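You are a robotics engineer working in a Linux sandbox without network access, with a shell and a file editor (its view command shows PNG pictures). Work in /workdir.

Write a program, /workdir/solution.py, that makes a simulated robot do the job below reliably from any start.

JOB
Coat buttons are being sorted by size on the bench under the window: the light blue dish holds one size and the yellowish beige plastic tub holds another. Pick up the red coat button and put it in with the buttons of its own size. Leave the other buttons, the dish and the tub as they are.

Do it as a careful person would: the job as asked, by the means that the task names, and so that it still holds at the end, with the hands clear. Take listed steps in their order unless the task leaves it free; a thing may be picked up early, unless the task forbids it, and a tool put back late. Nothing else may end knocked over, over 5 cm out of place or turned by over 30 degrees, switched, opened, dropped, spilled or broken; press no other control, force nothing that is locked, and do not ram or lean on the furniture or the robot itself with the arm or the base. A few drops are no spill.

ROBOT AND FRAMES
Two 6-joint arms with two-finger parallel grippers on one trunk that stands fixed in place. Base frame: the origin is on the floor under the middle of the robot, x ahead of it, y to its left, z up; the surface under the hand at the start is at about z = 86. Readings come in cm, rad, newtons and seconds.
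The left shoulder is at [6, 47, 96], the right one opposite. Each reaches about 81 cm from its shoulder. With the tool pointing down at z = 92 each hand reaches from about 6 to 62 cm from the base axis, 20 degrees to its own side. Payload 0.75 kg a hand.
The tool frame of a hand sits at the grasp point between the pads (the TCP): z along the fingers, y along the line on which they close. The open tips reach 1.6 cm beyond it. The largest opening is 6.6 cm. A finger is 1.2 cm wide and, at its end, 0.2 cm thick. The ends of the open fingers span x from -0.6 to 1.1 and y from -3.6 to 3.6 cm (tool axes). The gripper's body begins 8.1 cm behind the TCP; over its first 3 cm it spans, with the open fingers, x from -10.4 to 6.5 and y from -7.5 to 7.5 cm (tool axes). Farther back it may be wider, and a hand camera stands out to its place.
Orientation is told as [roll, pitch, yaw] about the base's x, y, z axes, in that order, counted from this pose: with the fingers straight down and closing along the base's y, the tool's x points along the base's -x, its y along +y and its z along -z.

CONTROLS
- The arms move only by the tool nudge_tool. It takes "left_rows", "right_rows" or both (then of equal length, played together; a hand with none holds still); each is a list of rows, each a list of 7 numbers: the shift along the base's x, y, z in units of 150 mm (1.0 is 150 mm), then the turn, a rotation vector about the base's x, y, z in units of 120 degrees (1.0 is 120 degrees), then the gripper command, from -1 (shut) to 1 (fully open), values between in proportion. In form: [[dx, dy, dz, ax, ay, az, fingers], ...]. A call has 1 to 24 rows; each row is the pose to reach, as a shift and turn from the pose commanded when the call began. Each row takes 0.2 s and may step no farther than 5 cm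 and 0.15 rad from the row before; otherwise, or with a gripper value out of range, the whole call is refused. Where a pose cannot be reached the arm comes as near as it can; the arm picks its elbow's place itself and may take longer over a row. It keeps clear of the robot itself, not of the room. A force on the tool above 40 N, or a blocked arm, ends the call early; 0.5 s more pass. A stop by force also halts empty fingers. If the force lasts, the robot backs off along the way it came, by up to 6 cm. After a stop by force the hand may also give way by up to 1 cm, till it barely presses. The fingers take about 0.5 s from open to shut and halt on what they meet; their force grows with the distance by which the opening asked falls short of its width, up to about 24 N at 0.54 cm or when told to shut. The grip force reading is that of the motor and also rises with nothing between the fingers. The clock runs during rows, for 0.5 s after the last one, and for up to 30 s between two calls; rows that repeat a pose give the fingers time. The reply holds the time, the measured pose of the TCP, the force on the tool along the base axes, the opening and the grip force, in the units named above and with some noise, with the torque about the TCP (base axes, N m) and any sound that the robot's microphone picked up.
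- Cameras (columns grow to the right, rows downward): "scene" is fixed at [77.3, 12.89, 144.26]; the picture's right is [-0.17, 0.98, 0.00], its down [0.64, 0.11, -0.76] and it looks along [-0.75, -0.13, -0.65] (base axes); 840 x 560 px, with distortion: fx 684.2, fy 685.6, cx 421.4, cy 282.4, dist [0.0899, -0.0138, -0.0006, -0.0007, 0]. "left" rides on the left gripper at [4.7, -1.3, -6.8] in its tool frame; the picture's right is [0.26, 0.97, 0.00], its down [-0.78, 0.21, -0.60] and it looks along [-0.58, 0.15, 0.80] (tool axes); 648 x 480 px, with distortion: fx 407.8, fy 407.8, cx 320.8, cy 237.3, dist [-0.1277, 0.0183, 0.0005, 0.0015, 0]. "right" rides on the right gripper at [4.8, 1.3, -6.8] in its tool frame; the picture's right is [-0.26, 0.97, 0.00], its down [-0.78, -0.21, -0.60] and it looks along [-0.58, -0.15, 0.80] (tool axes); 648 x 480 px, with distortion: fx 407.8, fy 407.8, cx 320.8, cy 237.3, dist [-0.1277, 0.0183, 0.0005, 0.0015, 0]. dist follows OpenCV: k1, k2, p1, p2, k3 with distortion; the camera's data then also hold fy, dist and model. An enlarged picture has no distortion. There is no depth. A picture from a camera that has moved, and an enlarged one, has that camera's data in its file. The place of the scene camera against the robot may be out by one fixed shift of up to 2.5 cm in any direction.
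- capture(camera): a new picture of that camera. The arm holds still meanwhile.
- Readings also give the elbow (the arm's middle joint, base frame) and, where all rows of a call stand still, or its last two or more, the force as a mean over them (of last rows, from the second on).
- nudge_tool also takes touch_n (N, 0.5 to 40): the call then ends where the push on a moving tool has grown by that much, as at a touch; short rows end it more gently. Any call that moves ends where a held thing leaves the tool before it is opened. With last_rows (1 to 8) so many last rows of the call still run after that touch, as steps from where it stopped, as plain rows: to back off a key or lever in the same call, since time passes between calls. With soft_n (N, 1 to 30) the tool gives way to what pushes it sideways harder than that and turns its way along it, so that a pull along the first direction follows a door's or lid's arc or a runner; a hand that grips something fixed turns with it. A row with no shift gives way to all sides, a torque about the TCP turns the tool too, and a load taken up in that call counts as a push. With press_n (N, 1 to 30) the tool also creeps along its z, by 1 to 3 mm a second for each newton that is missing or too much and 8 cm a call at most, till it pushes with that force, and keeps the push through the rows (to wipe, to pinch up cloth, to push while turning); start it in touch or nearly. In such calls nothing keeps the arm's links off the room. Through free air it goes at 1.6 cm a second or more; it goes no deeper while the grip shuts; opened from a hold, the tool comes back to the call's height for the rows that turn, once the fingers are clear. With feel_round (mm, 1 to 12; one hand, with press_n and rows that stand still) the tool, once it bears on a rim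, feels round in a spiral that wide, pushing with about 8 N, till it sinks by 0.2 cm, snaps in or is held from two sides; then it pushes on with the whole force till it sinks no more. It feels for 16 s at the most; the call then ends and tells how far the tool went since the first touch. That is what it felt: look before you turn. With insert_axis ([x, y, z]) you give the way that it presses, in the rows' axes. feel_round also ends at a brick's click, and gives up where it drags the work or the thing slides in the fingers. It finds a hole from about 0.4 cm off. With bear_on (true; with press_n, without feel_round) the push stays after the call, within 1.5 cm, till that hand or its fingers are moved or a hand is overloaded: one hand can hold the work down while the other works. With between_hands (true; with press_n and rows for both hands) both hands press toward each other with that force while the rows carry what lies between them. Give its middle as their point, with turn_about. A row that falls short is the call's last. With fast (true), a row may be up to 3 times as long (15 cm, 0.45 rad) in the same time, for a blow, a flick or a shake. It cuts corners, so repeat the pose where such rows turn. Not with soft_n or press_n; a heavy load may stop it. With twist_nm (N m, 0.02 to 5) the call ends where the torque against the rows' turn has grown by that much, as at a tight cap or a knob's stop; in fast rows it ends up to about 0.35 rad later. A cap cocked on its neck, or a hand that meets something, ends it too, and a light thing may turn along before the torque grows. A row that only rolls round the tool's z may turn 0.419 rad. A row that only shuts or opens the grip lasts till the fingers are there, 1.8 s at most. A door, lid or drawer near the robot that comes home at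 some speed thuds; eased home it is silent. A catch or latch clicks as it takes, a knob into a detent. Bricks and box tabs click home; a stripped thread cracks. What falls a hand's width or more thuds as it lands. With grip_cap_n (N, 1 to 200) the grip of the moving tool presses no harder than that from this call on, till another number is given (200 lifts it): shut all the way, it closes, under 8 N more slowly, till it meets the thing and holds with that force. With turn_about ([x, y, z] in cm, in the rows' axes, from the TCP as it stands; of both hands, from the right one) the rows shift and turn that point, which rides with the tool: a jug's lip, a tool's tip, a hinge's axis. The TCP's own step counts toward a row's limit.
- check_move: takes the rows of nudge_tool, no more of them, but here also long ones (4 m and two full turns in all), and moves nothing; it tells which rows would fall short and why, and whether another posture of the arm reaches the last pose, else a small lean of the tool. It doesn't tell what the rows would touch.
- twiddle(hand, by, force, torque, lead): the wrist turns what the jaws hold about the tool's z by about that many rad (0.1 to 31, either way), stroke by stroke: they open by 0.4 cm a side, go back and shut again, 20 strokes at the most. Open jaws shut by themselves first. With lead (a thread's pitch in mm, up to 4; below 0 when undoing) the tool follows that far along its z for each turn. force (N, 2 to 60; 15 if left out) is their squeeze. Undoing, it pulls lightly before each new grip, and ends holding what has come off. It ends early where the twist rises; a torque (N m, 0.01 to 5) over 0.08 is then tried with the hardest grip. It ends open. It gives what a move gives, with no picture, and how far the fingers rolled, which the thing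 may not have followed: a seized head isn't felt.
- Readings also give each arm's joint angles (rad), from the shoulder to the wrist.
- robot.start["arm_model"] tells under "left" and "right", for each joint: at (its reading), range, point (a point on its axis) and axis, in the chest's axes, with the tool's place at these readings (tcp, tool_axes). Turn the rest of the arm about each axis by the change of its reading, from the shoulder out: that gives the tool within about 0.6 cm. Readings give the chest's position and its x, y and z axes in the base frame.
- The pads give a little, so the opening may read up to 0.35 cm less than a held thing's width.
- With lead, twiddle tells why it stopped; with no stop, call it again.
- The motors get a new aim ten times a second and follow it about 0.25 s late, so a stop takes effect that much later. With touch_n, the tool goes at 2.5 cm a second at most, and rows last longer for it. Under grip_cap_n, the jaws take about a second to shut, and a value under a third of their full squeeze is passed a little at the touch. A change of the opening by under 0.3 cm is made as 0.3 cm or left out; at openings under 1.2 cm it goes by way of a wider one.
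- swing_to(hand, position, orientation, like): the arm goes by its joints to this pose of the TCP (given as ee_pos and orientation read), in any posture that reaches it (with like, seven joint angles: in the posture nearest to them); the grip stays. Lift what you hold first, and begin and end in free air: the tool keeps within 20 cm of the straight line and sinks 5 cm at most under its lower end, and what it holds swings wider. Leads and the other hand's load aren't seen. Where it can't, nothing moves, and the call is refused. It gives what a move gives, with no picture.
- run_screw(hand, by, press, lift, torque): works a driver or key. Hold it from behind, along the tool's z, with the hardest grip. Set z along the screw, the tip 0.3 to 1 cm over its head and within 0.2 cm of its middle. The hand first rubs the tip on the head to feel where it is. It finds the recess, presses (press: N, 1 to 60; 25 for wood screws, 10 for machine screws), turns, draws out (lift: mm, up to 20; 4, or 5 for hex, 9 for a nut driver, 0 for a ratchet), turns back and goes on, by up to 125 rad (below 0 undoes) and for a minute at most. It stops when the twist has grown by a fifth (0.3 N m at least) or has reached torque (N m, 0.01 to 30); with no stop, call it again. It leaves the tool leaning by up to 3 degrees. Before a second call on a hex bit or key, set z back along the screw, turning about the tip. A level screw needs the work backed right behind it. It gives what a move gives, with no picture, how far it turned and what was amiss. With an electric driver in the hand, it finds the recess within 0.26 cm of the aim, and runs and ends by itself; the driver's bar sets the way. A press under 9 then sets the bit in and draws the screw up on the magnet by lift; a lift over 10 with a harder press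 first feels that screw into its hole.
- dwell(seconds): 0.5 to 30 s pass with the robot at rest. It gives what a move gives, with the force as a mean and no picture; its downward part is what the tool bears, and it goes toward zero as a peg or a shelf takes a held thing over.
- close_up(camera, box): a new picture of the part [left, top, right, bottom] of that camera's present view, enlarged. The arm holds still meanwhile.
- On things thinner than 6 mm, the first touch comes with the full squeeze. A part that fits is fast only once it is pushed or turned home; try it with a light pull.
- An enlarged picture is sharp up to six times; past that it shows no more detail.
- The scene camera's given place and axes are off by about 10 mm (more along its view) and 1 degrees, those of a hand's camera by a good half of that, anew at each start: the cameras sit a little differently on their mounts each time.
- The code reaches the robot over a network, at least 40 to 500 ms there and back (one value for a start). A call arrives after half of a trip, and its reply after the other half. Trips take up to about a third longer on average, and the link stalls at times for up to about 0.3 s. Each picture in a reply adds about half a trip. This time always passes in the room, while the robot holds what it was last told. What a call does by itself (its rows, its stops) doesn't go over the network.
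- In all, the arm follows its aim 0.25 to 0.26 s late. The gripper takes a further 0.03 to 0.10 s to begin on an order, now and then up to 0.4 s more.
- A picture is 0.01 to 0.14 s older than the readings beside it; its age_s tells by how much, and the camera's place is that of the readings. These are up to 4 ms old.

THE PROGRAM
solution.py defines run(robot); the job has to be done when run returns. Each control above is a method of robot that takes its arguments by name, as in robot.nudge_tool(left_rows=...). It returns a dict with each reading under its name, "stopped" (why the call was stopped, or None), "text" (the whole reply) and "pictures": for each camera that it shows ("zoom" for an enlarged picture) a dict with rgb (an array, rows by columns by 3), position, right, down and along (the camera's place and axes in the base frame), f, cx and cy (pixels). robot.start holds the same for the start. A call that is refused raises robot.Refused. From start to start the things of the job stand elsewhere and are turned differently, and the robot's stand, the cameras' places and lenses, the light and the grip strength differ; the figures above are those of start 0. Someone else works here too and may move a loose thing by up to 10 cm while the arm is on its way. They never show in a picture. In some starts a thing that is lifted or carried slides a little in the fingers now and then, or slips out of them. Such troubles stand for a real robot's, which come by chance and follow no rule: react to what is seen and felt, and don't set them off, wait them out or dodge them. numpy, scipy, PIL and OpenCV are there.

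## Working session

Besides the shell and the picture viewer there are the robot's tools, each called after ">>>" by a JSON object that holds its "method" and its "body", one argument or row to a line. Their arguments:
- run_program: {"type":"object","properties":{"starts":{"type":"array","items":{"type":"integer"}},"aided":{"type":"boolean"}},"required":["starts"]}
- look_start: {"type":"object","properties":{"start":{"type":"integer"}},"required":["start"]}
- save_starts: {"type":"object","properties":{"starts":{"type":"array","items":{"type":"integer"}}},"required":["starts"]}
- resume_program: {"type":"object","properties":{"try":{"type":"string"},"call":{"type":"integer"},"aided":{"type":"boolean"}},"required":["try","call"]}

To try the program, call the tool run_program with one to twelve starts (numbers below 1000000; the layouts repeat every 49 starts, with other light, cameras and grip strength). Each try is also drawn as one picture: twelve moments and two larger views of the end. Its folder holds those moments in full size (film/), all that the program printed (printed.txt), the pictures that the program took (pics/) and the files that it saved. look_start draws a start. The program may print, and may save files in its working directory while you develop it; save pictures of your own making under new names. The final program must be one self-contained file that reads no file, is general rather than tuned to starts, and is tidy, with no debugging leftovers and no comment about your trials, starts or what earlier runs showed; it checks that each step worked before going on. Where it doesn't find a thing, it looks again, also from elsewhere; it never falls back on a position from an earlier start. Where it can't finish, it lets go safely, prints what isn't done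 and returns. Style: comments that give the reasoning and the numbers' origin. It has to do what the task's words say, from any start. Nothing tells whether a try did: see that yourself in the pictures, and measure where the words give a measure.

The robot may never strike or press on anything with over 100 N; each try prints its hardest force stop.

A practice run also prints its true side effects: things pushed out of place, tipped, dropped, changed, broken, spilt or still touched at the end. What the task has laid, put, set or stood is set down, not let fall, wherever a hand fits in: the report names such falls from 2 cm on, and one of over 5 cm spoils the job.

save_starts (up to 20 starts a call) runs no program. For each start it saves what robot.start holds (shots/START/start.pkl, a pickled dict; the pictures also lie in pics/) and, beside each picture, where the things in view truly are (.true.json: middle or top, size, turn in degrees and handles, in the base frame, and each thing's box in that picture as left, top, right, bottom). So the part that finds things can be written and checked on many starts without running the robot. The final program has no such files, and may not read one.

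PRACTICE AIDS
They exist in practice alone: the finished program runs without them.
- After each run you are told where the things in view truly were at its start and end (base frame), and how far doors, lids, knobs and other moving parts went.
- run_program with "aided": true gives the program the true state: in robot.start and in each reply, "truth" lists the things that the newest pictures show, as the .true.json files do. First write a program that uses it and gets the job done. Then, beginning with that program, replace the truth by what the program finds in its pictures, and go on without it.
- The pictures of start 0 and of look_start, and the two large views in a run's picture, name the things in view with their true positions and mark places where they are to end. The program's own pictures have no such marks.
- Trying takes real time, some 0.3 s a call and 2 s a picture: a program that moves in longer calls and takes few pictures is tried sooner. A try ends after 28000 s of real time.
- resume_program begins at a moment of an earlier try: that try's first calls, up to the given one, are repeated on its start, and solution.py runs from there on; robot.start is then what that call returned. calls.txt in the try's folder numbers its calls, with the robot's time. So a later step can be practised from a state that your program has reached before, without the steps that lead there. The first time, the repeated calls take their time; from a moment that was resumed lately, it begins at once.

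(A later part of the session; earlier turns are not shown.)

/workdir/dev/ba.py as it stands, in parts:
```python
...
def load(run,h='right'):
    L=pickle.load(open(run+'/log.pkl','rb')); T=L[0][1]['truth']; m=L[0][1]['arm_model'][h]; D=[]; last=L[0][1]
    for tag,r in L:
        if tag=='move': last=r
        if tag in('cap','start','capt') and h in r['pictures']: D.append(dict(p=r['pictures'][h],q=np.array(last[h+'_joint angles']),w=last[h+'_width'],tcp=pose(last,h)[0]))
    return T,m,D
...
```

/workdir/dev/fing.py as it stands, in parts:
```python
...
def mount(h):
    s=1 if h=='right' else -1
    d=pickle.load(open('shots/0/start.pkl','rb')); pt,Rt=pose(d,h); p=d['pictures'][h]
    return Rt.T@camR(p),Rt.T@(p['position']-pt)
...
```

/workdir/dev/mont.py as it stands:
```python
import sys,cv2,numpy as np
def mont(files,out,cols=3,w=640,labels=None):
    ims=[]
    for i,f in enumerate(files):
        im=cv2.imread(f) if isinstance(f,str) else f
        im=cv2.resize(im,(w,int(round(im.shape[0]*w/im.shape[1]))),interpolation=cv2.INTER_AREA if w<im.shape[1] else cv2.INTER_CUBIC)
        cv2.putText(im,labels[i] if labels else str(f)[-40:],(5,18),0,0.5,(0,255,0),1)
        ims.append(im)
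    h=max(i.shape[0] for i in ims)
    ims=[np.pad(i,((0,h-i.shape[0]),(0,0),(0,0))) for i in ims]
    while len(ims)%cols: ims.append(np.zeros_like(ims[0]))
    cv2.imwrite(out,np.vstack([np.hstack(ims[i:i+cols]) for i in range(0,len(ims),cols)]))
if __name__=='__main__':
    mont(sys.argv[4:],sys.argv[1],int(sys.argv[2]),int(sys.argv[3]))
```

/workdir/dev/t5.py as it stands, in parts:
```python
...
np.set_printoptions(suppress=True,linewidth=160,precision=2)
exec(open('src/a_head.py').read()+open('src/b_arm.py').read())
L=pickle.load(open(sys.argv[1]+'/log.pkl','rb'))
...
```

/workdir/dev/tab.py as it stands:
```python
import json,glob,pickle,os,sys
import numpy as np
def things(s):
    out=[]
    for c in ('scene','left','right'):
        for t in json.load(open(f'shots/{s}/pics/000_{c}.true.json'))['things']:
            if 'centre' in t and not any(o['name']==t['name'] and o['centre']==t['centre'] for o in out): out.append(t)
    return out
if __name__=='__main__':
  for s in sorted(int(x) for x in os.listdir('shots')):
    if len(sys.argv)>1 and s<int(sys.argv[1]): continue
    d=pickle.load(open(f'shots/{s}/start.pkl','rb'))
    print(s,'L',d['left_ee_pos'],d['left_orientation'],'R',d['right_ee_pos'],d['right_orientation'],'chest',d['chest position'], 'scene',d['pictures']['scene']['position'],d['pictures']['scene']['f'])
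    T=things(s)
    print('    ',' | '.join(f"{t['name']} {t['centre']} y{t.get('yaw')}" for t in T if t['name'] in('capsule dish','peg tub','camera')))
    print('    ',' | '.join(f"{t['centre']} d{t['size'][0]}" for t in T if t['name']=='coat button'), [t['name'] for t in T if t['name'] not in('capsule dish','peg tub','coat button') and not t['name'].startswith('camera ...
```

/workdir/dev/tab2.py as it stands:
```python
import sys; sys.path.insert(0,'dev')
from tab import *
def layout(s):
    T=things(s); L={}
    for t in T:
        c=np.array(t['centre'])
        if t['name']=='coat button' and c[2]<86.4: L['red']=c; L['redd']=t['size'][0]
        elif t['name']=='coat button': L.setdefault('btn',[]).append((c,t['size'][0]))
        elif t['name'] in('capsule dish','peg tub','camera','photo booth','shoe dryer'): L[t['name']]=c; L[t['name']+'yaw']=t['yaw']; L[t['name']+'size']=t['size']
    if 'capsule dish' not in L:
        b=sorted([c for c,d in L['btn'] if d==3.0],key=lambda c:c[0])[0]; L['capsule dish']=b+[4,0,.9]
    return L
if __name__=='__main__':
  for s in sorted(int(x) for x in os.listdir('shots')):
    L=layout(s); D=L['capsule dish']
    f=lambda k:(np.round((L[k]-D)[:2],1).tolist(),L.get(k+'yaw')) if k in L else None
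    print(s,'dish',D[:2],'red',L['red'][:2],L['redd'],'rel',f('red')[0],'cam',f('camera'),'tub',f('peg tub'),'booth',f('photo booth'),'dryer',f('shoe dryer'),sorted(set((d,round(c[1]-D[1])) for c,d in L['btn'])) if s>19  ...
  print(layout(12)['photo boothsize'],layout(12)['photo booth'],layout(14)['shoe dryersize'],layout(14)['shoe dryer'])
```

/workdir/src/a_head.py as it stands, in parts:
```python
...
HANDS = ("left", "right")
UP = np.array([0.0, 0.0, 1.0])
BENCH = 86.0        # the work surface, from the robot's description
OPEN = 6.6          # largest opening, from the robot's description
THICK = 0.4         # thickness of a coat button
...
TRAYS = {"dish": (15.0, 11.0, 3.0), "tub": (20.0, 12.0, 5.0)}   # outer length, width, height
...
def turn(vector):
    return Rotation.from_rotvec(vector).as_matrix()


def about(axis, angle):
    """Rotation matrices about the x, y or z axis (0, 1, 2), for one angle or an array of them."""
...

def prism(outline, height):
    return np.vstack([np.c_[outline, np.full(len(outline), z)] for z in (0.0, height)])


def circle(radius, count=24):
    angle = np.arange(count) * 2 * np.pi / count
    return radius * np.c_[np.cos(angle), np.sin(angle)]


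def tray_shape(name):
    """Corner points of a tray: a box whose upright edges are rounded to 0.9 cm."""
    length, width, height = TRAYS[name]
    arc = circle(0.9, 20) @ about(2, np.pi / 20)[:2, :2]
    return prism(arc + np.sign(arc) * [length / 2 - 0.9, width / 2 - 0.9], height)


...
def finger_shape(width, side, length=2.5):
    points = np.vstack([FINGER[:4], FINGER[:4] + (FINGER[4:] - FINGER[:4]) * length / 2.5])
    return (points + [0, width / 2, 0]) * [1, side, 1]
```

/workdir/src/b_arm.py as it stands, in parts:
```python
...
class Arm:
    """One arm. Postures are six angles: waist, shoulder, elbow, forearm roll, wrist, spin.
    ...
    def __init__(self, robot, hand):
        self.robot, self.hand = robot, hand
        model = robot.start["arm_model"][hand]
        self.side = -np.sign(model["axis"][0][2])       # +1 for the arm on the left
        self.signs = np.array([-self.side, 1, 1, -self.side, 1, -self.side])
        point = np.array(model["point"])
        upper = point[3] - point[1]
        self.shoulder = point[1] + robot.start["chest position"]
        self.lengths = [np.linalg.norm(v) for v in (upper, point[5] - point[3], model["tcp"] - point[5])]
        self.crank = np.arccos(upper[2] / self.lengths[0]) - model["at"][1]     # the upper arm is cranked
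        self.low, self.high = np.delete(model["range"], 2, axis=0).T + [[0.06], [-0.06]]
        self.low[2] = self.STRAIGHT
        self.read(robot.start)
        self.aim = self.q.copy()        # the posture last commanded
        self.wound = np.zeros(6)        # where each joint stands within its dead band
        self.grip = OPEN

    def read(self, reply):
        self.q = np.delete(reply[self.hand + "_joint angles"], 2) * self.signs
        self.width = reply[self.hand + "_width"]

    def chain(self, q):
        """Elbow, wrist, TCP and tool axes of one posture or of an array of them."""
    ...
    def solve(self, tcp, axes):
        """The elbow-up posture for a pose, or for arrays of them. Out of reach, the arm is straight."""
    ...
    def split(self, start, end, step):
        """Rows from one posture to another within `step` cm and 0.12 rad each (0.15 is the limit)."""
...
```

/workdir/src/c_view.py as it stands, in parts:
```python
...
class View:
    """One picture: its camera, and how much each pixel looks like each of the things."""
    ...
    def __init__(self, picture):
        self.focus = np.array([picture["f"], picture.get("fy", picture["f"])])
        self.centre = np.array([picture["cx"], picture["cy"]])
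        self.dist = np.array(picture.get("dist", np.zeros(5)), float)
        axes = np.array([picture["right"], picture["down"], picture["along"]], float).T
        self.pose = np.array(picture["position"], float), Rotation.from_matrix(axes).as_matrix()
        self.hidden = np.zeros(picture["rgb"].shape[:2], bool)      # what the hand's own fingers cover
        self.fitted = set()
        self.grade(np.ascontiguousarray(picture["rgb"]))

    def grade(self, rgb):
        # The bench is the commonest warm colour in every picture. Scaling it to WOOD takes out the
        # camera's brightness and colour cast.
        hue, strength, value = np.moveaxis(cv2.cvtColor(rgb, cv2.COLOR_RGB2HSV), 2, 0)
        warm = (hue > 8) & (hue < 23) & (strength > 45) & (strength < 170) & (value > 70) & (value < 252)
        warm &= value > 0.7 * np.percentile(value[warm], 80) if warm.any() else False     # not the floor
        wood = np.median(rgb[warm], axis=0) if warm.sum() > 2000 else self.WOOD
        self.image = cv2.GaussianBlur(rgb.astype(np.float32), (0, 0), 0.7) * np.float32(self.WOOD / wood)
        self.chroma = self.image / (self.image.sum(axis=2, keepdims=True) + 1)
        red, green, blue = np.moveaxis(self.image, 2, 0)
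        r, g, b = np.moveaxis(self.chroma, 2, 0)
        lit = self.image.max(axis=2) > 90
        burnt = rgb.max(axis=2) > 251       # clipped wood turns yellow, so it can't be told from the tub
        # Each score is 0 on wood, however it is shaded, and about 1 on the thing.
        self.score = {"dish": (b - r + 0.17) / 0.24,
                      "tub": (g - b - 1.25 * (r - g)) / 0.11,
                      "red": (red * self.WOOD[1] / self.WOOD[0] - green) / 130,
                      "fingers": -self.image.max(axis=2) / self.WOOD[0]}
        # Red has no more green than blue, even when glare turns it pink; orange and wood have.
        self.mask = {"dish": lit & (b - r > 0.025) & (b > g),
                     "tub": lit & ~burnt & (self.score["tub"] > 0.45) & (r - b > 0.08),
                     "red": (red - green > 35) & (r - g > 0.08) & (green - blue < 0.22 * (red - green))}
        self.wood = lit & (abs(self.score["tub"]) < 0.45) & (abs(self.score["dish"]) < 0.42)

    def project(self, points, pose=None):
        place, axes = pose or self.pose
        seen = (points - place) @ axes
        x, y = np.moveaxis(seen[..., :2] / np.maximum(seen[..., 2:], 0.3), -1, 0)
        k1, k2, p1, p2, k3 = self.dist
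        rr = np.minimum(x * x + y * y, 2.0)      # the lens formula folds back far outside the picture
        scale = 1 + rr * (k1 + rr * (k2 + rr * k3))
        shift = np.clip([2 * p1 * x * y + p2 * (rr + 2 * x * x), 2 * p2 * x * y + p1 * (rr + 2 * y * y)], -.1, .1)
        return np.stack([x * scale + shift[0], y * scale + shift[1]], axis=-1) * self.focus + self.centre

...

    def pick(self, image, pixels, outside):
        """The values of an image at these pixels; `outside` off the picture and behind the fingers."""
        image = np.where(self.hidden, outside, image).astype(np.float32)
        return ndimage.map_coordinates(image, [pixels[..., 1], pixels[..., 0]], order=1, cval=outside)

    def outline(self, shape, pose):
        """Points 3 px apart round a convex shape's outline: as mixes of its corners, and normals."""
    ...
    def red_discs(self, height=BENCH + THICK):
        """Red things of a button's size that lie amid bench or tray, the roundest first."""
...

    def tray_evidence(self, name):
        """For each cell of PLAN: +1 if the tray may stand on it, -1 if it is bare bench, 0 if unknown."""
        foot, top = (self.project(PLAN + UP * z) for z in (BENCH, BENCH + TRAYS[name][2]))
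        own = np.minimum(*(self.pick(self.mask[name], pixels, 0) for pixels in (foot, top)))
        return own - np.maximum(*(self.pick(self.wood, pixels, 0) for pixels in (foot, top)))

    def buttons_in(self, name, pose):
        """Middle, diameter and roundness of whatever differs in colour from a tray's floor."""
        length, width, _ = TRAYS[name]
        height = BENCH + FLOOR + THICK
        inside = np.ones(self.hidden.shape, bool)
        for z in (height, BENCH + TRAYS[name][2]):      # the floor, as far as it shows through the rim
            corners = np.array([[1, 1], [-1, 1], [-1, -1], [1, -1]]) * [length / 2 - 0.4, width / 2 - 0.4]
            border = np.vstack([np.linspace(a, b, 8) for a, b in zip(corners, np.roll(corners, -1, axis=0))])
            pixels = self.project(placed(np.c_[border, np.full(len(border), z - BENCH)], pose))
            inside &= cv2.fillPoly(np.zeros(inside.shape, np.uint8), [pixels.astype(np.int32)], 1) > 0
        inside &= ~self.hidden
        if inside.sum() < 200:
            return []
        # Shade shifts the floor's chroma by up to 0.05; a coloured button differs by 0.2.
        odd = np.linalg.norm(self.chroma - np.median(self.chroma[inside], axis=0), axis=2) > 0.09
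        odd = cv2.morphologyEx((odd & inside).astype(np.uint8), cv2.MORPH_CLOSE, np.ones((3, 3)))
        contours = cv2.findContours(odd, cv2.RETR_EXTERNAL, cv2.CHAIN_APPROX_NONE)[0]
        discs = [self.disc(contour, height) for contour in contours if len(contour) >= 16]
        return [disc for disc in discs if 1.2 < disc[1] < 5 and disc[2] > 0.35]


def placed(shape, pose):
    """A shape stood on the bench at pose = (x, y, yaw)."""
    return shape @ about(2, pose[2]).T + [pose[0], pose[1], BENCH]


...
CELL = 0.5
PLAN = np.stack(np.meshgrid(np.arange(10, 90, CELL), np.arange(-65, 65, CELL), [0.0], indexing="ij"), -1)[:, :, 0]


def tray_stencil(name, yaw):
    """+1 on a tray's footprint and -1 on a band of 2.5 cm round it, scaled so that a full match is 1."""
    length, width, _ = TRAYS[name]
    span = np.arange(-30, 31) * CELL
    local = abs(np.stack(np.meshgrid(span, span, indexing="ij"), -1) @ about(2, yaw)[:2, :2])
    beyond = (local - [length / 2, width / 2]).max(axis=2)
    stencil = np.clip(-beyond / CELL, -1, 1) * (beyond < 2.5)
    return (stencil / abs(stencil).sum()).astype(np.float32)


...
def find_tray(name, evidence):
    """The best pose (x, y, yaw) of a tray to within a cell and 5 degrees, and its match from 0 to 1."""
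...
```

```bash
cd /workdir; python3 - <<'E'
import re
s=open('src/c_view.py').read()
old=s[s.index("        burnt = rgb.max"):s.index("    def project")]
new='''        # Each score is 0 on wood, however it is shaded, and about 1 on the thing.
        self.score = {"dish": (b - r + 0.17) / 0.24,
                      "tub": (g - b - 1.25 * (r - g)) / 0.045,
                      "red": (red * self.WOOD[1] / self.WOOD[0] - green) / 130,
                      "fingers": -self.image.max(axis=2) / self.WOOD[0]}
        # Red has no more green than blue, even when glare turns it pink; orange and wood have.
        self.mask = {"dish": lit & (self.score["dish"] > 0.7),
                     "tub": lit & (self.score["tub"] > 0.6) & (self.score["dish"] < 0.6),
                     "red": (red - green > 35) & (r - g > 0.08) & (green - blue < 0.22 * (red - green))}
        self.wood = lit & (abs(self.score["dish"]) < 0.42) & (self.score["tub"] > -1)

'''
s=s.replace(old,new)
old=s[s.index("    def tray_evidence"):s.index("    def buttons_in")]
new='''    def tray_evidence(self, name):
        """For each cell of PLAN: +1 if the tray may stand on it, -1 if it doesn't, 0 if unknown."""
        signs = np.where(self.mask[name], 1.0, -1.0)
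        return np.minimum(*(self.pick(signs, self.project(PLAN + UP * z), 0)
                            for z in (BENCH, BENCH + TRAYS[name][2])))

'''
s=s.replace(old,new)
s=s.replace("on a band of 2.5 cm round it","on a band of 2 cm round it").replace("(beyond < 2.5)","(beyond < 2.0)")
s=s.replace("        self.fitted = set()\n","        self.fitted = set()         # the things that were found in it\n")
open('src/c_view.py','w').write(s)
s=open('src/b_arm.py').read()
s=s.replace('''        self.grip = OPEN

''','''        self.grip = OPEN
        place, axes = camera_pose(robot.start["pictures"][hand])
        tcp, tool = self.chain(self.q)[2:]
        self.mount = (place - tcp) @ tool, tool.T @ axes        # the camera in tool axes

''',1)
open('src/b_arm.py','w').write(s)
s=open('src/a_head.py').read()
s=s.replace('''def prism(''','''def camera_pose(picture):
    axes = np.array([picture["right"], picture["down"], picture["along"]], float).T
    return np.array(picture["position"], float), Rotation.from_matrix(axes).as_matrix()


def prism(''',1)
open('src/a_head.py','w').write(s)
s=open('src/c_view.py').read()
old=s[s.index('        axes = np.array([picture["right"]'):s.index("        self.hidden =")]
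s=s.replace(old,"        self.pose = camera_pose(picture)\n")
open('src/c_view.py','w').write(s)
E
cat > src/d_world.py <<'E'
# ---------------------------------------------------------------------------------------------
# What is known

class World:
    """Where the things are and how the arms err, kept as one Kalman filter over all pictures."""

    # The spread of each unknown before it is seen.
    # An arm: its six joints' offsets (together the stated 2 to 6 degrees, most of it in the wrist), then
    # turn and shift of its camera on the mount (stated: a good half of 1 degree and 1 cm).
    ARM = [0.015] * 3 + [0.04] * 3 + [0.005] * 3 + [0.5] * 3
    SPREAD = {"left": ARM, "right": ARM,
              "wobble": [0.007] * 3 + [0.2] * 3 + [0.05],       # turn, shift, opening: new in each picture
              "dish": [10, 10, 1], "tub": [10, 10, 1],          # x, y, yaw
              "red": [10, 10], "size": [0.5]}                   # x, y; the red button's diameter

    def __init__(self):
        ends = np.cumsum([len(spread) for spread in self.SPREAD.values()])
        self.slot = {name: slice(end - len(spread), end) for (name, spread), end in zip(self.SPREAD.items(), ends)}
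        self.state = np.zeros(ends[-1])
        self.cov = np.diag(np.concatenate(list(self.SPREAD.values())) ** 2)
        self.known = set()

    def __getitem__(self, name):
        return self.state[self.slot[name]]

    def forgetting(self, name, value):
        """State and covariance with all that was learnt about one unknown replaced by a guess."""
        state, cov, slot = self.state.copy(), self.cov.copy(), self.slot[name]
        state[slot], cov[slot], cov[:, slot] = value, 0, 0
        cov[slot, slot] = np.diag(np.square(self.SPREAD[name]))
        return state, cov

    def tool(self, arm, state=None):
        """Where the TCP truly is, and the true tool axes."""
        state = self.state if state is None else state
        tcp, axes = arm.chain(arm.q + state[self.slot[arm.hand]][:6])[2:]
        wobble = state[self.slot["wobble"]]
        return tcp + wobble[3:6], turn(wobble[:3]) @ axes

    def posture(self, arm, tcp, axes):
        """The readings at which the tool truly has this pose."""
        wobble = self["wobble"]
        return arm.solve(tcp - wobble[3:6], turn(-wobble[:3]) @ axes) - self[arm.hand][:6]

    def scene(self, arm, name, state):
        """The camera's true pose, and a thing's convex parts."""
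        tcp, axes = self.tool(arm, state)
        error = state[self.slot[arm.hand]]
        pose = tcp + axes @ (arm.mount[0] + error[9:]), axes @ turn(error[6:9]) @ arm.mount[1]
        if name == "fingers":
            width = arm.width + state[self.slot["wobble"]][6]
            return pose, [finger_shape(width, side) @ axes.T + tcp for side in (-1, 1)]
        if name == "red":
            disc = prism(circle(state[self.slot["size"]][0] / 2), THICK)
            return pose, [placed(disc, [*state[self.slot["red"]], 0])]
        return pose, [placed(tray_shape(name), state[self.slot[name]])]

    def fit(self, view, arm, name, prior, cov, reach):
        """Snap a thing's outline to the edges within `reach` px, and learn from it if it fits."""
        state, firmness = prior.copy(), np.linalg.inv(cov)
        steps = 1e-3 * np.sqrt(np.diag(cov))
        for reach in np.round(np.geomspace(reach, 3, 6)):
            pose, parts = self.scene(arm, name, state)
            matches, visible = [], 0
            for part in parts:
                mixes, normals = view.outline(part, pose)
                edges, found, seen = view.edges(name, view.project(mixes @ part, pose), normals, reach)
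                if name == "fingers":       # the outline's far end is where the model ends, not the finger
                    seen &= mixes[:, :4].sum(axis=1) > 0.1
                visible += seen.sum()
                matches.append([array[found & seen] for array in (mixes, edges, normals)])

            def misses(trial):
                pose, parts = self.scene(arm, name, trial)
                return np.concatenate([((view.project(mixes @ part, pose) - edges) * normals).sum(axis=1)
                                       for part, (mixes, edges, normals) in zip(parts, matches)])

            miss = misses(state)
            if len(miss) < 16:
                return False
            slopes = np.array([misses(state + step) - miss for step in np.diag(steps)]).T / steps
            change = np.zeros(len(state))
            for _ in range(4):
                # An edge counts as 1.5 px sure, and less the farther it lies off (Cauchy weights).
                weights = 1 / (max(1.5, reach / 4) ** 2 + 3 * (miss + slopes @ change) ** 2)
                total = firmness + slopes.T @ (slopes * weights[:, None])
                change = np.linalg.solve(total, firmness @ (prior - state) - slopes.T @ (weights * miss))
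            state += change
        share = (abs(misses(state)) < 1.5).sum() / visible
        surprise = (state - prior) @ firmness @ (state - prior)
        self.report = name, visible, share, surprise
        # A picture fixes about seven numbers, so chance gives a surprise over 30 once in 10000 times.
        if share < 0.6 or surprise > 30:
            return False
        self.state, self.cov = state, np.linalg.inv(total)
        view.fitted.add(name)
        view.pose = self.scene(arm, name, state)[0]
        return True

    def learn(self, view, arm):
        """Fit all that a picture from this arm's camera shows."""
        self.state, self.cov = self.forgetting("wobble", 0)
        # Half a centimetre on the mount is 20 px at the fingertips.
        if self.fit(view, arm, "fingers", self.state, self.cov, 10 if arm.hand in self.known else 60):
            self.known.add(arm.hand)
        view.pose = self.scene(arm, "fingers", self.state)[0]
        tcp, axes = self.tool(arm)
        view.hide([finger_shape(arm.width, side, 6.0) @ axes.T + tcp for side in (-1, 1)])
        for name in ("dish", "tub", "red"):
            if name not in self.known or not self.fit(view, arm, name, self.state, self.cov, 20):
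                self.find_anew(view, arm, name)

    def find_anew(self, view, arm, name):
        """Search the whole picture for a thing that hasn't been seen yet, or may have been moved."""
        if name == "red":
            discs = view.red_discs()
            guess = discs[0][0] if discs else None
            if discs and name not in self.known:
                self.state, self.cov = self.forgetting("size", discs[0][1])
        else:
            guess = view.find_tray(name)
        if guess is not None and self.fit(view, arm, name, *self.forgetting(name, guess), 16):
            self.known.add(name)


E
python3 - <<'E'
s=open('/workdir/src/c_view.py').read()
old=s[s.index("    def tray_evidence"):s.index("    def buttons_in")]
new='''    def find_tray(self, name):
        """A tray's pose (x, y, yaw) to within a cell and 5 degrees, or None if it isn't in view."""
        length, width, height = TRAYS[name]
        # A cell under the tray shows its colour both at the bench's height and at the rim's.
        signs = np.where(self.mask[name], 1.0, -1.0)
        evidence = np.minimum(*(self.pick(signs, self.project(PLAN + UP * z), 0) for z in (BENCH, BENCH + height)))
        span = np.arange(-28, 29) * CELL
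        stencil = np.stack(np.meshgrid(span, span, indexing="ij"), -1)
        yaws, match = np.radians(np.arange(-90, 90, 5)), []
        for yaw in yaws:
            beyond = (abs(stencil @ about(2, yaw)[:2, :2]) - [length / 2, width / 2]).max(axis=2)
            within, outside = (cv2.filter2D(evidence, -1, part / part.sum(), borderType=cv2.BORDER_CONSTANT)
                               for part in (beyond < 0, (beyond > 0) & (beyond < 2)))
            match.append(np.minimum(within, -outside))      # its colour within, and none in a band round it
        k, i, j = np.unravel_index(np.argmax(match), np.shape(match))
        self.match = match[k][i, j]
        return np.r_[PLAN[i, j, :2], yaws[k]] if match[k][i, j] > 0.35 else None

'''
s=s.replace(old,new)
s=s[:s.index("def tray_stencil")]
s=s.replace('''    def pick(self''','''    def hide(self, shapes):
        """Leave out of account whatever these convex shapes cover, and 8 px round them."""
        cover = np.zeros(self.hidden.shape, np.uint8)
        for shape in shapes:
            cv2.fillConvexPoly(cover, cv2.convexHull(self.project(shape).astype(np.int32)), 1)
        self.hidden = cv2.dilate(cover, np.ones((17, 17))) > 0

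    def pick(self''',1)
open('/workdir/src/c_view.py','w').write(s)
E
cat > dev/off.py <<'E'
import pickle,numpy as np,sys,os,time,glob,re
sys.path.insert(0,'dev')
from tab2 import layout
from mont import mont
np.set_printoptions(suppress=True,linewidth=200,precision=2)
exec(''.join(open(f).read() for f in sorted(glob.glob('src/[a-z]_*.py'))))
class Fake:
    def __init__(s,start): s.start=start
def draw(W,v,arm,rgb):
    im=rgb[...,::-1].copy(); im[v.hidden]=im[v.hidden]*.7+[60,0,0]
    for n in ['fingers']+[k for k in('dish','tub','red') if k in W.known]:
        pose,parts=W.scene(arm,n,W.state)
        for p in parts:
            m,_=v.outline(p,pose)
            for x,y in v.project(m@p,pose)[::2]:
                if abs(x)+abs(y)<5000: cv2.circle(im,(int(x+.5),int(y+.5)),1,(0,200,0) if n in v.fitted else (0,0,255),-1)
    return im
E
cat > dev/t10.py <<'E'
exec(open('dev/off.py').read())
ims=[]
for r in sorted(glob.glob('runs/00[78]*')):
    L=pickle.load(open(r+'/log.pkl','rb')); s=int(r.split('start')[1]); T=layout(s); D=T['capsule dish'][:2]
    arm=Arm(Fake(L[0][2]),'right'); W=World(); print(r,arm.mount[0])
    f=W.fit
    def fit(v,a,n,*k):
        W.report=None; ok=f(v,a,n,*k); log.append(f"{n[:3]}{'+' if ok else '-'}"+('%d/%.2f/%.0f'%W.report[1:] if W.report else '')); return ok
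    W.fit=fit
    for name,kw,rep in L:
        if name=='nudge_tool': arm.read(rep)
        if name in('capture','start'):
            log=[]; t=time.time(); p=rep['pictures']['right']; v=View(p); W.learn(v,arm)
            print('  ',' '.join(log),'%.1fs'%(time.time()-t),[[round(d[1],2) for d in v.buttons_in(n,W[n])] for n in TRAYS if n in v.fitted])
            if name=='start' or len(ims)%3: ims.append(draw(W,v,arm,p['rgb']))
    print('   =>',W['dish']-[*D,0],W['tub']-[*D,0]+[0,24,0],W['red']-T['red'][:2],W['size'],np.degrees(W['right'][:6]),W['right'][9:])
mont(ims,'dev/m1.png',6,330,['']*len(ims))
E
python3 dev/t10.py | sed 's/np.float64//g'
```

```text
runs/007_start12 [ 4.73  1.24 -6.75]
   fin+158/0.92/4 0.4s []
   fin+158/0.89/0 dis+160/1.00/0 tub+176/0.98/1 0.5s [[(2.93), (3.04)], [(2.13), (2.17)]]
   fin+158/0.87/0 dis+131/0.96/5 tub+225/0.97/8 0.2s [[(2.86), (3.01)], [(2.09), (2.16)]]
   fin+158/1.00/0 dis+205/1.00/3 tub-43/0.35/3 0.4s [[(2.92), (3.0)]]
   fin-158/0.46/0 dis+46/0.93/0 tub- red+26/1.00/0 0.3s [[(2.41)]]
   => [ 0.15 -0.24 -0.01] [-0.11 -0.54 -0.01] [ 0.29 -0.04] [2.81] [-0.42  0.23 -0.08 -2.04  1.04  1.08] [-0.63  0.4  -0.2 ]
runs/008_start25 [ 4.78  1.27 -6.73]
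   fin+145/0.99/3 red+39/1.00/1 0.5s []
   fin+145/0.86/1 dis+187/0.96/2 tub+230/0.90/2 red- 0.5s [[(2.88), (3.09)], [(2.12), (2.14)]]
   fin+145/0.77/0 dis+115/0.95/1 tub+222/0.95/5 red- 0.2s [[(2.84), (3.07)], [(2.09), (2.12)]]
   fin-145/0.59/0 dis+211/1.00/2 tub+68/0.74/12 red+26/1.00/0 0.2s [[(2.86), (3.02)], []]
   fin+145/0.60/0 dis+111/0.93/2 tub- red+26/1.00/3 0.3s [[(2.75)]]
   => [ 0.78 -0.73 -0.02] [ 0.26 -0.86 -0.02] [ 1.12 -0.57] [2.74] [-0.64  0.    0.19 -1.72  0.58 -2.22] [-0.13  0.02 -0.72]
runs/008_start3 [ 4.76  1.24 -6.74]
   fin+164/0.98/3 red+24/1.00/0 0.5s []
   fin+164/1.00/0 dis+176/1.00/0 red- red+26/1.00/0 0.5s [[(2.92), (3.0)]]
   fin+163/0.94/1 dis+161/0.96/8 tub+213/0.67/0 red+23/0.91/5 0.4s [[(2.9), (2.95)], [(2.14), (2.17)]]
   fin+164/1.00/0 dis+229/1.00/0 tub- red+26/1.00/4 0.4s [[(2.88), (3.02)]]
   fin-164/0.56/0 dis+59/1.00/1 tub- red+26/1.00/8 0.3s [[]]
   => [0.5  1.7  0.03] [-0.56  1.31  0.02] [0.   1.59] [2.78] [ 0.12 -0.08  0.03  3.1  -3.75 -3.33] [ 0.03 -0.48  0.16]
runs/008_start33 [ 4.8   1.25 -6.77]
   fin+157/1.00/4 red+43/1.00/0 0.4s []
   fin+157/0.95/0 dis+191/0.96/2 tub+214/0.93/11 red+26/1.00/2 0.5s [[(2.91), (3.08)], [(1.33)]]
   fin+157/0.92/0 dis+152/0.99/4 tub+245/1.00/2 red- 0.2s [[(2.88), (3.05)], [(2.15), (2.17)]]
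   fin+157/0.90/0 dis+228/1.00/2 tub+62/0.77/3 red+18/1.00/4 0.2s [[(2.87), (3.01)], []]
   fin-157/0.48/0 dis+172/0.91/2 tub- red+26/0.73/3 0.3s [[(1.95), (3.08)]]
   => [ 0.52 -0.62 -0.01] [ 0.3  -0.75 -0.01] [ 0.56 -0.42] [2.79] [ 0.89  0.07  0.22 -4.82 -0.04 -0.11] [0.62 0.09 0.28]
runs/008_start36 [ 4.72  1.29 -6.79]
   fin+141/1.00/6 0.4s []
   fin+140/0.91/0 0.4s []
   fin+140/0.99/0 dis+199/0.99/4 tub+225/1.00/27 0.5s [[(2.91), (3.04)], [(2.13), (2.12)]]
   fin+140/1.00/0 dis+202/0.99/6 tub+40/0.60/16 red+26/1.00/0 0.3s [[(2.91), (2.89)], []]
   fin+140/0.97/0 dis+79/0.99/1 tub- red+26/1.00/1 0.3s [[(2.76)]]
   => [ 1.58 -0.73 -0.02] [ 1.1  -0.99 -0.02] [ 1.97 -0.46] [2.78] [-0.81  0.19 -0.28 -1.35 -1.32 -2.57] [ 0.09 -0.71 -0.92]
runs/008_start5 [ 4.74  1.28 -6.73]
   fin+133/0.99/9 dis+134/0.99/1 tub+233/0.92/2 0.5s [[(2.65), (2.57)], [(2.18)]]
   fin+132/1.00/0 dis+153/1.00/1 tub+62/0.95/8 0.2s [[(2.82), (3.06)], []]
   fin+132/0.77/0 dis+173/0.91/10 tub+188/1.00/14 red- 0.2s [[(2.93), (3.11)], [(2.15), (2.17)]]
   fin+132/0.64/0 dis+219/1.00/0 tub+40/0.88/9 red+26/1.00/0 0.2s [[(2.93), (3.04)], []]
   fin-132/0.49/0 dis+82/0.89/1 tub- red+24/1.00/1 0.3s [[(3.01)]]
   => [-0.06 -0.19 -0.01] [-0.31 -0.4  -0.01] [ 0.13 -0.08] [2.83] [-0.57 -0.09 -0.02  0.04  0.63  0.81] [ 0.51  0.3  -1.12]
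runs/008_start6 [ 4.82  1.27 -6.77]
   fin+139/1.00/4 tub+160/0.83/4 red+40/1.00/0 0.5s [[(2.18), (2.14)]]
   fin+138/0.95/0 dis+148/1.00/1 tub+106/0.82/24 red- red- 0.3s [[(2.93)], [(2.32)]]
   fin+138/0.78/0 dis+131/1.00/17 tub-192/0.55/23 tub-195/0.99/33 red- 0.4s [[(2.91), (3.07)]]
   fin+138/1.00/0 dis+209/1.00/17 tub-41/0.46/2 red+26/1.00/8 0.4s [[(2.88), (2.94)]]
   fin-138/0.51/0 dis+110/0.96/6 tub- red+24/1.00/1 0.3s [[(2.87)]]
   => [-0.41 -0.66  0.01] [-0.58 -1.75  0.01] [-0.45 -0.76] [2.8] [ 0.01  0.15 -1.34 -0.89  2.77  0.09] [-0.12  0.1  -0.93]
runs/008_start64 [ 4.73  1.23 -6.77]
   fin+147/0.98/3 tub-123/0.47/11 red- 0.4s []
   fin+147/0.86/0 0.4s []
   fin+147/0.97/0 dis+145/0.94/1 tub+226/1.00/6 red- 0.5s [[(2.89), (3.01)], [(2.13), (2.07)]]
   fin+147/1.00/0 dis+210/1.00/6 tub+64/0.66/13 0.2s [[(2.6), (2.9)], [(2.2)]]
   fin+147/0.78/0 dis+140/0.98/2 tub- tub-227/0.21/0 red+26/1.00/0 0.4s [[(2.96)]]
   => [ 0.57 -0.53  0.01] [ 0.43 -0.83  0.  ] [ 0.36 -0.57] [2.81] [ 0.63  0.16 -0.25 -3.36  0.04  0.22] [ 0.68 -0.22 -0.29]
```

```bash
cd /workdir; cat > dev/t11.py <<'E'
exec(open('dev/off.py').read())
ims=[]
for r,ks in (('runs/008_start6',(1,2,3)),('runs/008_start36',(2,3,4))):
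    L=pickle.load(open(r+'/log.pkl','rb'))
    arm=Arm(Fake(L[0][2]),'right'); W=World(); k=0
    for name,kw,rep in L:
        if name=='nudge_tool': arm.read(rep)
        if name in('capture','start'):
            p=rep['pictures']['right']; v=View(p); W.learn(v,arm)
            if k in ks: ims.append(draw(W,v,arm,p['rgb']))
            k+=1
            t,a=arm.chain(arm.q)[2:]; P=camera_pose(p); print(k,P[0]-t-a@arm.mount[0],np.degrees(Rotation.from_matrix(P[1]@(a@arm.mount[1]).T).as_rotvec()),np.degrees(W['wobble'][:3]),W['wobble'][3:],arm.width)
mont(ims,'dev/m1.png',3,648,['']*len(ims))
E
python3 dev/t11.py
```

```text
1 [ 0.  0. -0.] [-0. -0. -0.] [-0.09  0.05  0.  ] [ 0.    0.    0.1  -0.01] 6.6
2 [-0.1   0.    0.06] [-0.04 -0.03 -0.04] [-0.42 -0.48  0.74] [0.24 0.25 0.24 0.  ] 6.6
3 [-0.09 -0.02 -0.06] [-0.16  0.1  -0.1 ] [ 0.22 -0.28 -0.05] [ 0.1  -0.41  0.3   0.  ] 6.6
4 [-0.17  0.07  0.07] [ 0.01 -0.07  0.05] [0.39 0.03 0.68] [ 0.02  0.27 -0.49 -0.  ] 6.6
5 [-0.08 -0.06 -0.01] [-0.13  0.03 -0.14] [0.22 0.31 0.16] [-0.02  0.09 -0.35  0.  ] 6.6
1 [-0.  0.  0.] [ 0. -0. -0.] [-0.  0.  0.] [-0.    0.   -0.   -0.02] 6.6
2 [ 0.06  0.08 -0.07] [-0.24 -0.2   0.11] [-0.  0. -0.] [-0.   -0.   -0.   -0.01] 6.6
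3 [ 0.06  0.08 -0.03] [-0.14 -0.23 -0.02] [ 0.01 -0.04  0.  ] [-0.    0.    0.   -0.01] 6.6
4 [ 0.    0.13 -0.01] [-0.1  -0.27  0.02] [-0.33 -0.37 -0.26] [-0.1   0.32  0.08 -0.01] 6.6
5 [ 0.05  0.09 -0.02] [-0.06 -0.28 -0.04] [ 0.05 -0.16 -0.03] [ 0.07 -0.01  0.08 -0.01] 6.6
```

View /workdir/dev/m1.png

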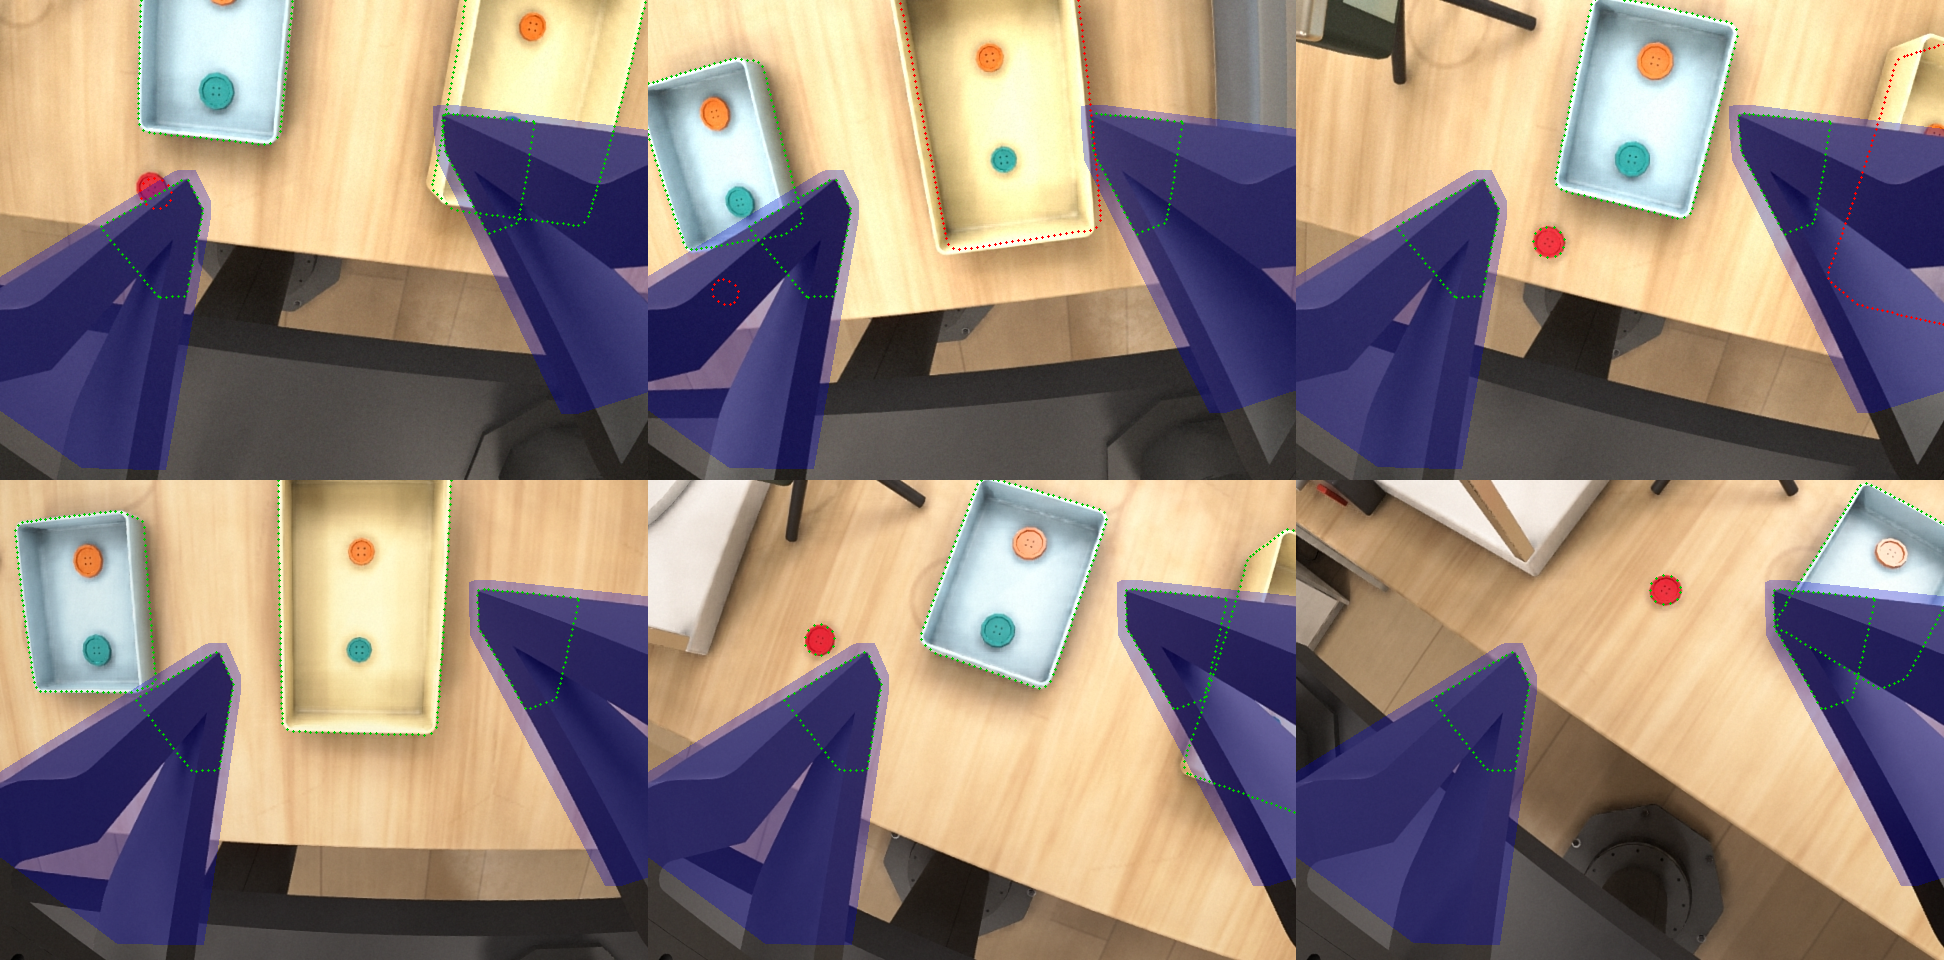

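```bash
cd /workdir; python3 - <<'E'
s=open('src/d_world.py').read()
s=s.replace('''        steps = 1e-3 * np.sqrt(np.diag(cov))
''','''        steps = 1e-3 * np.sqrt(np.diag(cov))
        # An edge is good to 1.5 px. The tub's colour is so near the bench's that whole sides may slip.
        blur, trust = (4.0, 0.1) if name == "tub" else (1.5, 1.0)
''')
s=s.replace('''                # An edge counts as 1.5 px sure, and less the farther it lies off (Cauchy weights).
                weights = 1 / (max(1.5, reach / 4) ** 2 + 3 * (miss + slopes @ change) ** 2)
''','''                weights = trust / (max(blur, reach / 4) ** 2 + 3 * (miss + slopes @ change) ** 2)   # Cauchy
''')
s=s.replace("np.geomspace(reach, 3, 6)","np.geomspace(reach, 2 * blur, 6)").replace("(abs(misses(state)) < 1.5)","(abs(misses(state)) < blur)")
s=s.replace('''        self.known = set()
''','''        self.known = set()
        self.clear = np.zeros(SPACE.shape[:3], bool)    # a camera has seen the bench through here
        self.doubt = np.zeros(SPACE.shape[:3], int)     # how many pictures show something else
''')
s=s.replace('''                self.find_anew(view, arm, name)

''','''                self.find_anew(view, arm, name)
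        if view.fitted - {"fingers"}:
            self.carve(view, arm)

    def carve(self, view, arm):
        """Note the space through which this picture shows the bench, or a thing that lies flat on it."""
        flat = view.cover([self.scene(arm, name, self.state)[1][0] for name in self.known - set(HANDS)], 12)
        seen = view.pick(np.where(view.bench(flat), 1.0, -1.0), view.project(SPACE), 0)
        self.clear |= seen > 0.99
        self.doubt += seen < -0.99

    def tall(self):
        """The cells of PLAN with something tall on them."""
        # Only what lies behind bare bench counts; nearer are the floor and the robot's own stand.
        on_bench = np.maximum.accumulate(self.clear[0], axis=0)
        return on_bench & ((self.doubt > 1) & ~self.clear).any(axis=0)

''')
s=s.replace('''view.hide([finger_shape(arm.width, side, 6.0) @ axes.T + tcp for side in (-1, 1)])''','''view.hidden = view.cover([finger_shape(arm.width, side, 7.0) @ axes.T + tcp for side in (-1, 1)], 8)''')
open('src/d_world.py','w').write(s)
s=open('src/c_view.py').read()
old=s[s.index("    def hide("):s.index("    def pick(")]
s=s.replace(old,'''    def cover(self, shapes, margin):
        """The pixels within `margin` of these convex shapes."""
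        cover = np.zeros(self.hidden.shape, np.uint8)
        for shape in shapes:
            cv2.fillConvexPoly(cover, cv2.convexHull(self.project(shape).astype(np.int32)), 1)
        return cv2.dilate(cover, np.ones((2 * margin + 1,) * 2)) > 0

    def bench(self, things):
        """The pixels of these things and of the wood that joins them with no edge in between."""
        edges = cv2.Canny(np.clip(self.image[..., 1], 0, 255).astype(np.uint8), 40, 90)
        calm = self.wood & (cv2.dilate(edges, np.ones((3, 3))) == 0)
        labels = ndimage.label(ndimage.binary_erosion(calm | things, iterations=3, border_value=1))[0]
        return np.isin(labels, labels[things & (labels > 0)])

''')
s+='''# The space above it, up to where a thing must have begun if it stands on the bench.
SPACE = np.array([PLAN + UP * (BENCH + z) for z in (3, 6, 9, 12, 15)])


'''
s=s.replace('indexing="ij"), -1)[:, :, 0]\n\n\n#','indexing="ij"), -1)[:, :, 0]\n#')
open('src/c_view.py','w').write(s)
E
cat >> dev/off.py <<'E'
def plan_img(W,T):
    im=np.zeros(PLAN.shape[:2]+(3,),np.uint8)+60; im[W.clear.all(0)]=(120,170,210); im[W.clear.any(0)&~W.clear.all(0)]=(90,120,140); im[W.tall()]=(0,0,255)
    im=cv2.resize(im,None,fx=2,fy=2,interpolation=cv2.INTER_NEAREST)
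    P=lambda x,y:(int((y+65)*4),int((x-10)*4)); D=T['capsule dish']
    for a,b in(((-7.5,-5.5),(7.5,5.5)),((-10,-30),(10,-18)),((-1,16),(11,24)),((-16,27),(24,67))): cv2.rectangle(im,P(*(D[:2]+a)),P(*(D[:2]+b)),(255,255,255),1)
    cv2.circle(im,P(*T['red'][:2]),6,(255,0,255),-1)
    return im[::-1,::-1].copy()
E
cat > dev/t10.py <<'E'
exec(open('dev/off.py').read())
ims=[]
for r in sorted(glob.glob('runs/00[78]*')):
    L=pickle.load(open(r+'/log.pkl','rb')); s=int(r.split('start')[1]); T=layout(s); D=T['capsule dish'][:2]
    arms={h:Arm(Fake(L[0][2]),h) for h in HANDS}; W=World(); arm=arms['right']
    for name,kw,rep in L:
        if name=='nudge_tool': arm.read(rep)
        if name in('capture','start'):
            p=rep['pictures']['right']; v=View(p); W.learn(v,arm)
        if name=='start': W.learn(View(rep['pictures']['left']),arms['left'])
    ims.append(plan_img(W,T))
    print(s,W['dish']-[*D,0],W['tub']-[*D,0]+[0,24,0],W['red']-T['red'][:2],W['size'],np.degrees(W['right'][:6]),W['right'][9:])
mont(ims,'dev/m1.png',3,520,['']*len(ims))
E
time python3 dev/t10.py | sed 's/np.float64//g'
```

```text
12 [ 0.09  0.16 -0.  ] [ 0.75 -0.14 -0.  ] [0.08 0.22] [2.81] [-0.18  0.17  0.26 -2.02  0.41  1.02] [-0.63  0.4  -0.2 ]
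25 [ 0.45  0.26 -0.  ] [ 0.25 -0.04 -0.01] [0.54 0.39] [2.77] [ 0.03  0.07  0.22 -1.6  -0.18 -2.28] [-0.14  0.02 -0.72]
3 [0.98 1.32 0.02] [-0.61  0.88  0.01] [0.59 1.22] [2.78] [-0.39  0.08 -0.25  2.98 -3.65 -3.58] [ 0.03 -0.47  0.16]
33 [ 1.02 -0.75 -0.02] [ 0.66 -0.9  -0.02] [ 1.11 -0.44] [2.82] [-0.03  0.02  0.32 -4.3  -0.48 -0.35] [0.62 0.09 0.29]
36 [ 2.91  0.72 -0.04] [ 1.88  0.53 -0.05] [1.33 1.47] [2.81] [-0.07  0.64 -0.15 -1.31 -2.81  0.24] [ 0.09 -0.71 -0.91]
5 [-0.21  0.32  0.  ] [-0.25  0.07 -0.  ] [-0.28  0.36] [2.84] [-0.09  0.   -0.25  0.09  0.44  0.69] [ 0.51  0.3  -1.12]
6 [-0.02  0.59  0.01] [0.16 0.17 0.02] [-0.06  0.51] [2.81] [ 0.06  0.04 -0.33 -0.36  0.28  0.17] [-0.1   0.12 -0.9 ]
64 [ 1.03 -0.52  0.  ] [ 0.72 -0.89  0.  ] [ 0.88 -0.52] [2.83] [ 0.14  0.18 -0.14 -3.02 -0.57  0.21] [ 0.68 -0.22 -0.29]
real	0m20.869s
user	0m20.625s
sys	0m0.359s
```

View /workdir/dev/m1.png

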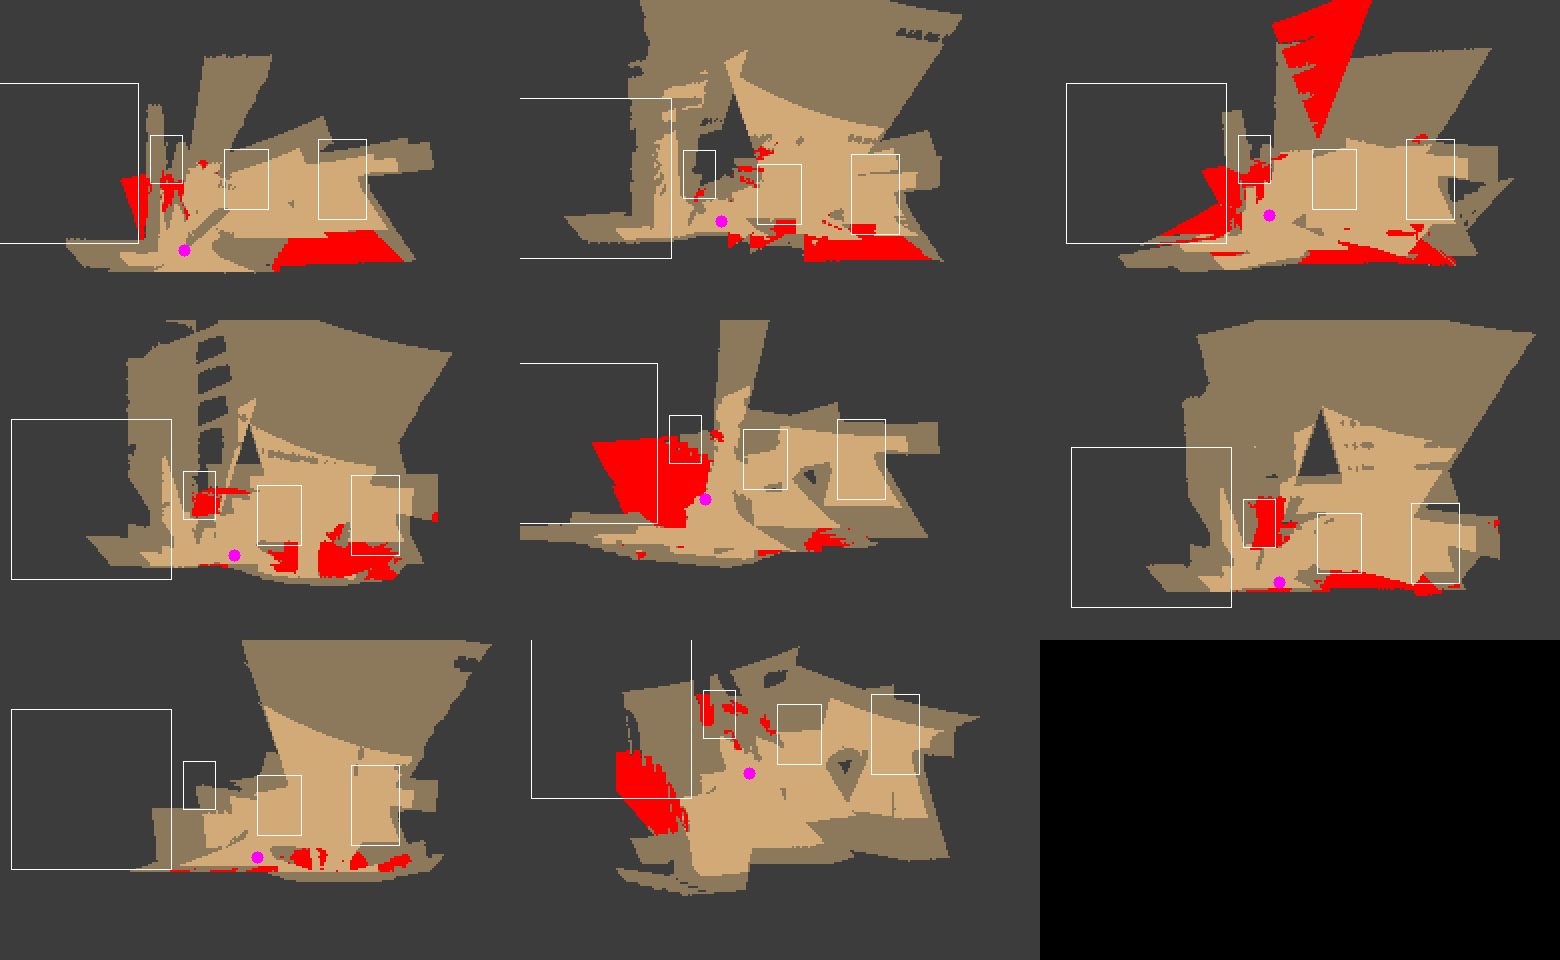

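```bash
cd /workdir; sed -i 's/for z in (3, 6, 9, 12, 15)/for z in (1.5,)/' src/c_view.py; sed -i 's/self.doubt > 1/self.doubt > 0/' src/d_world.py; python3 dev/t10.py >/dev/null
```

```text
(no output)
```

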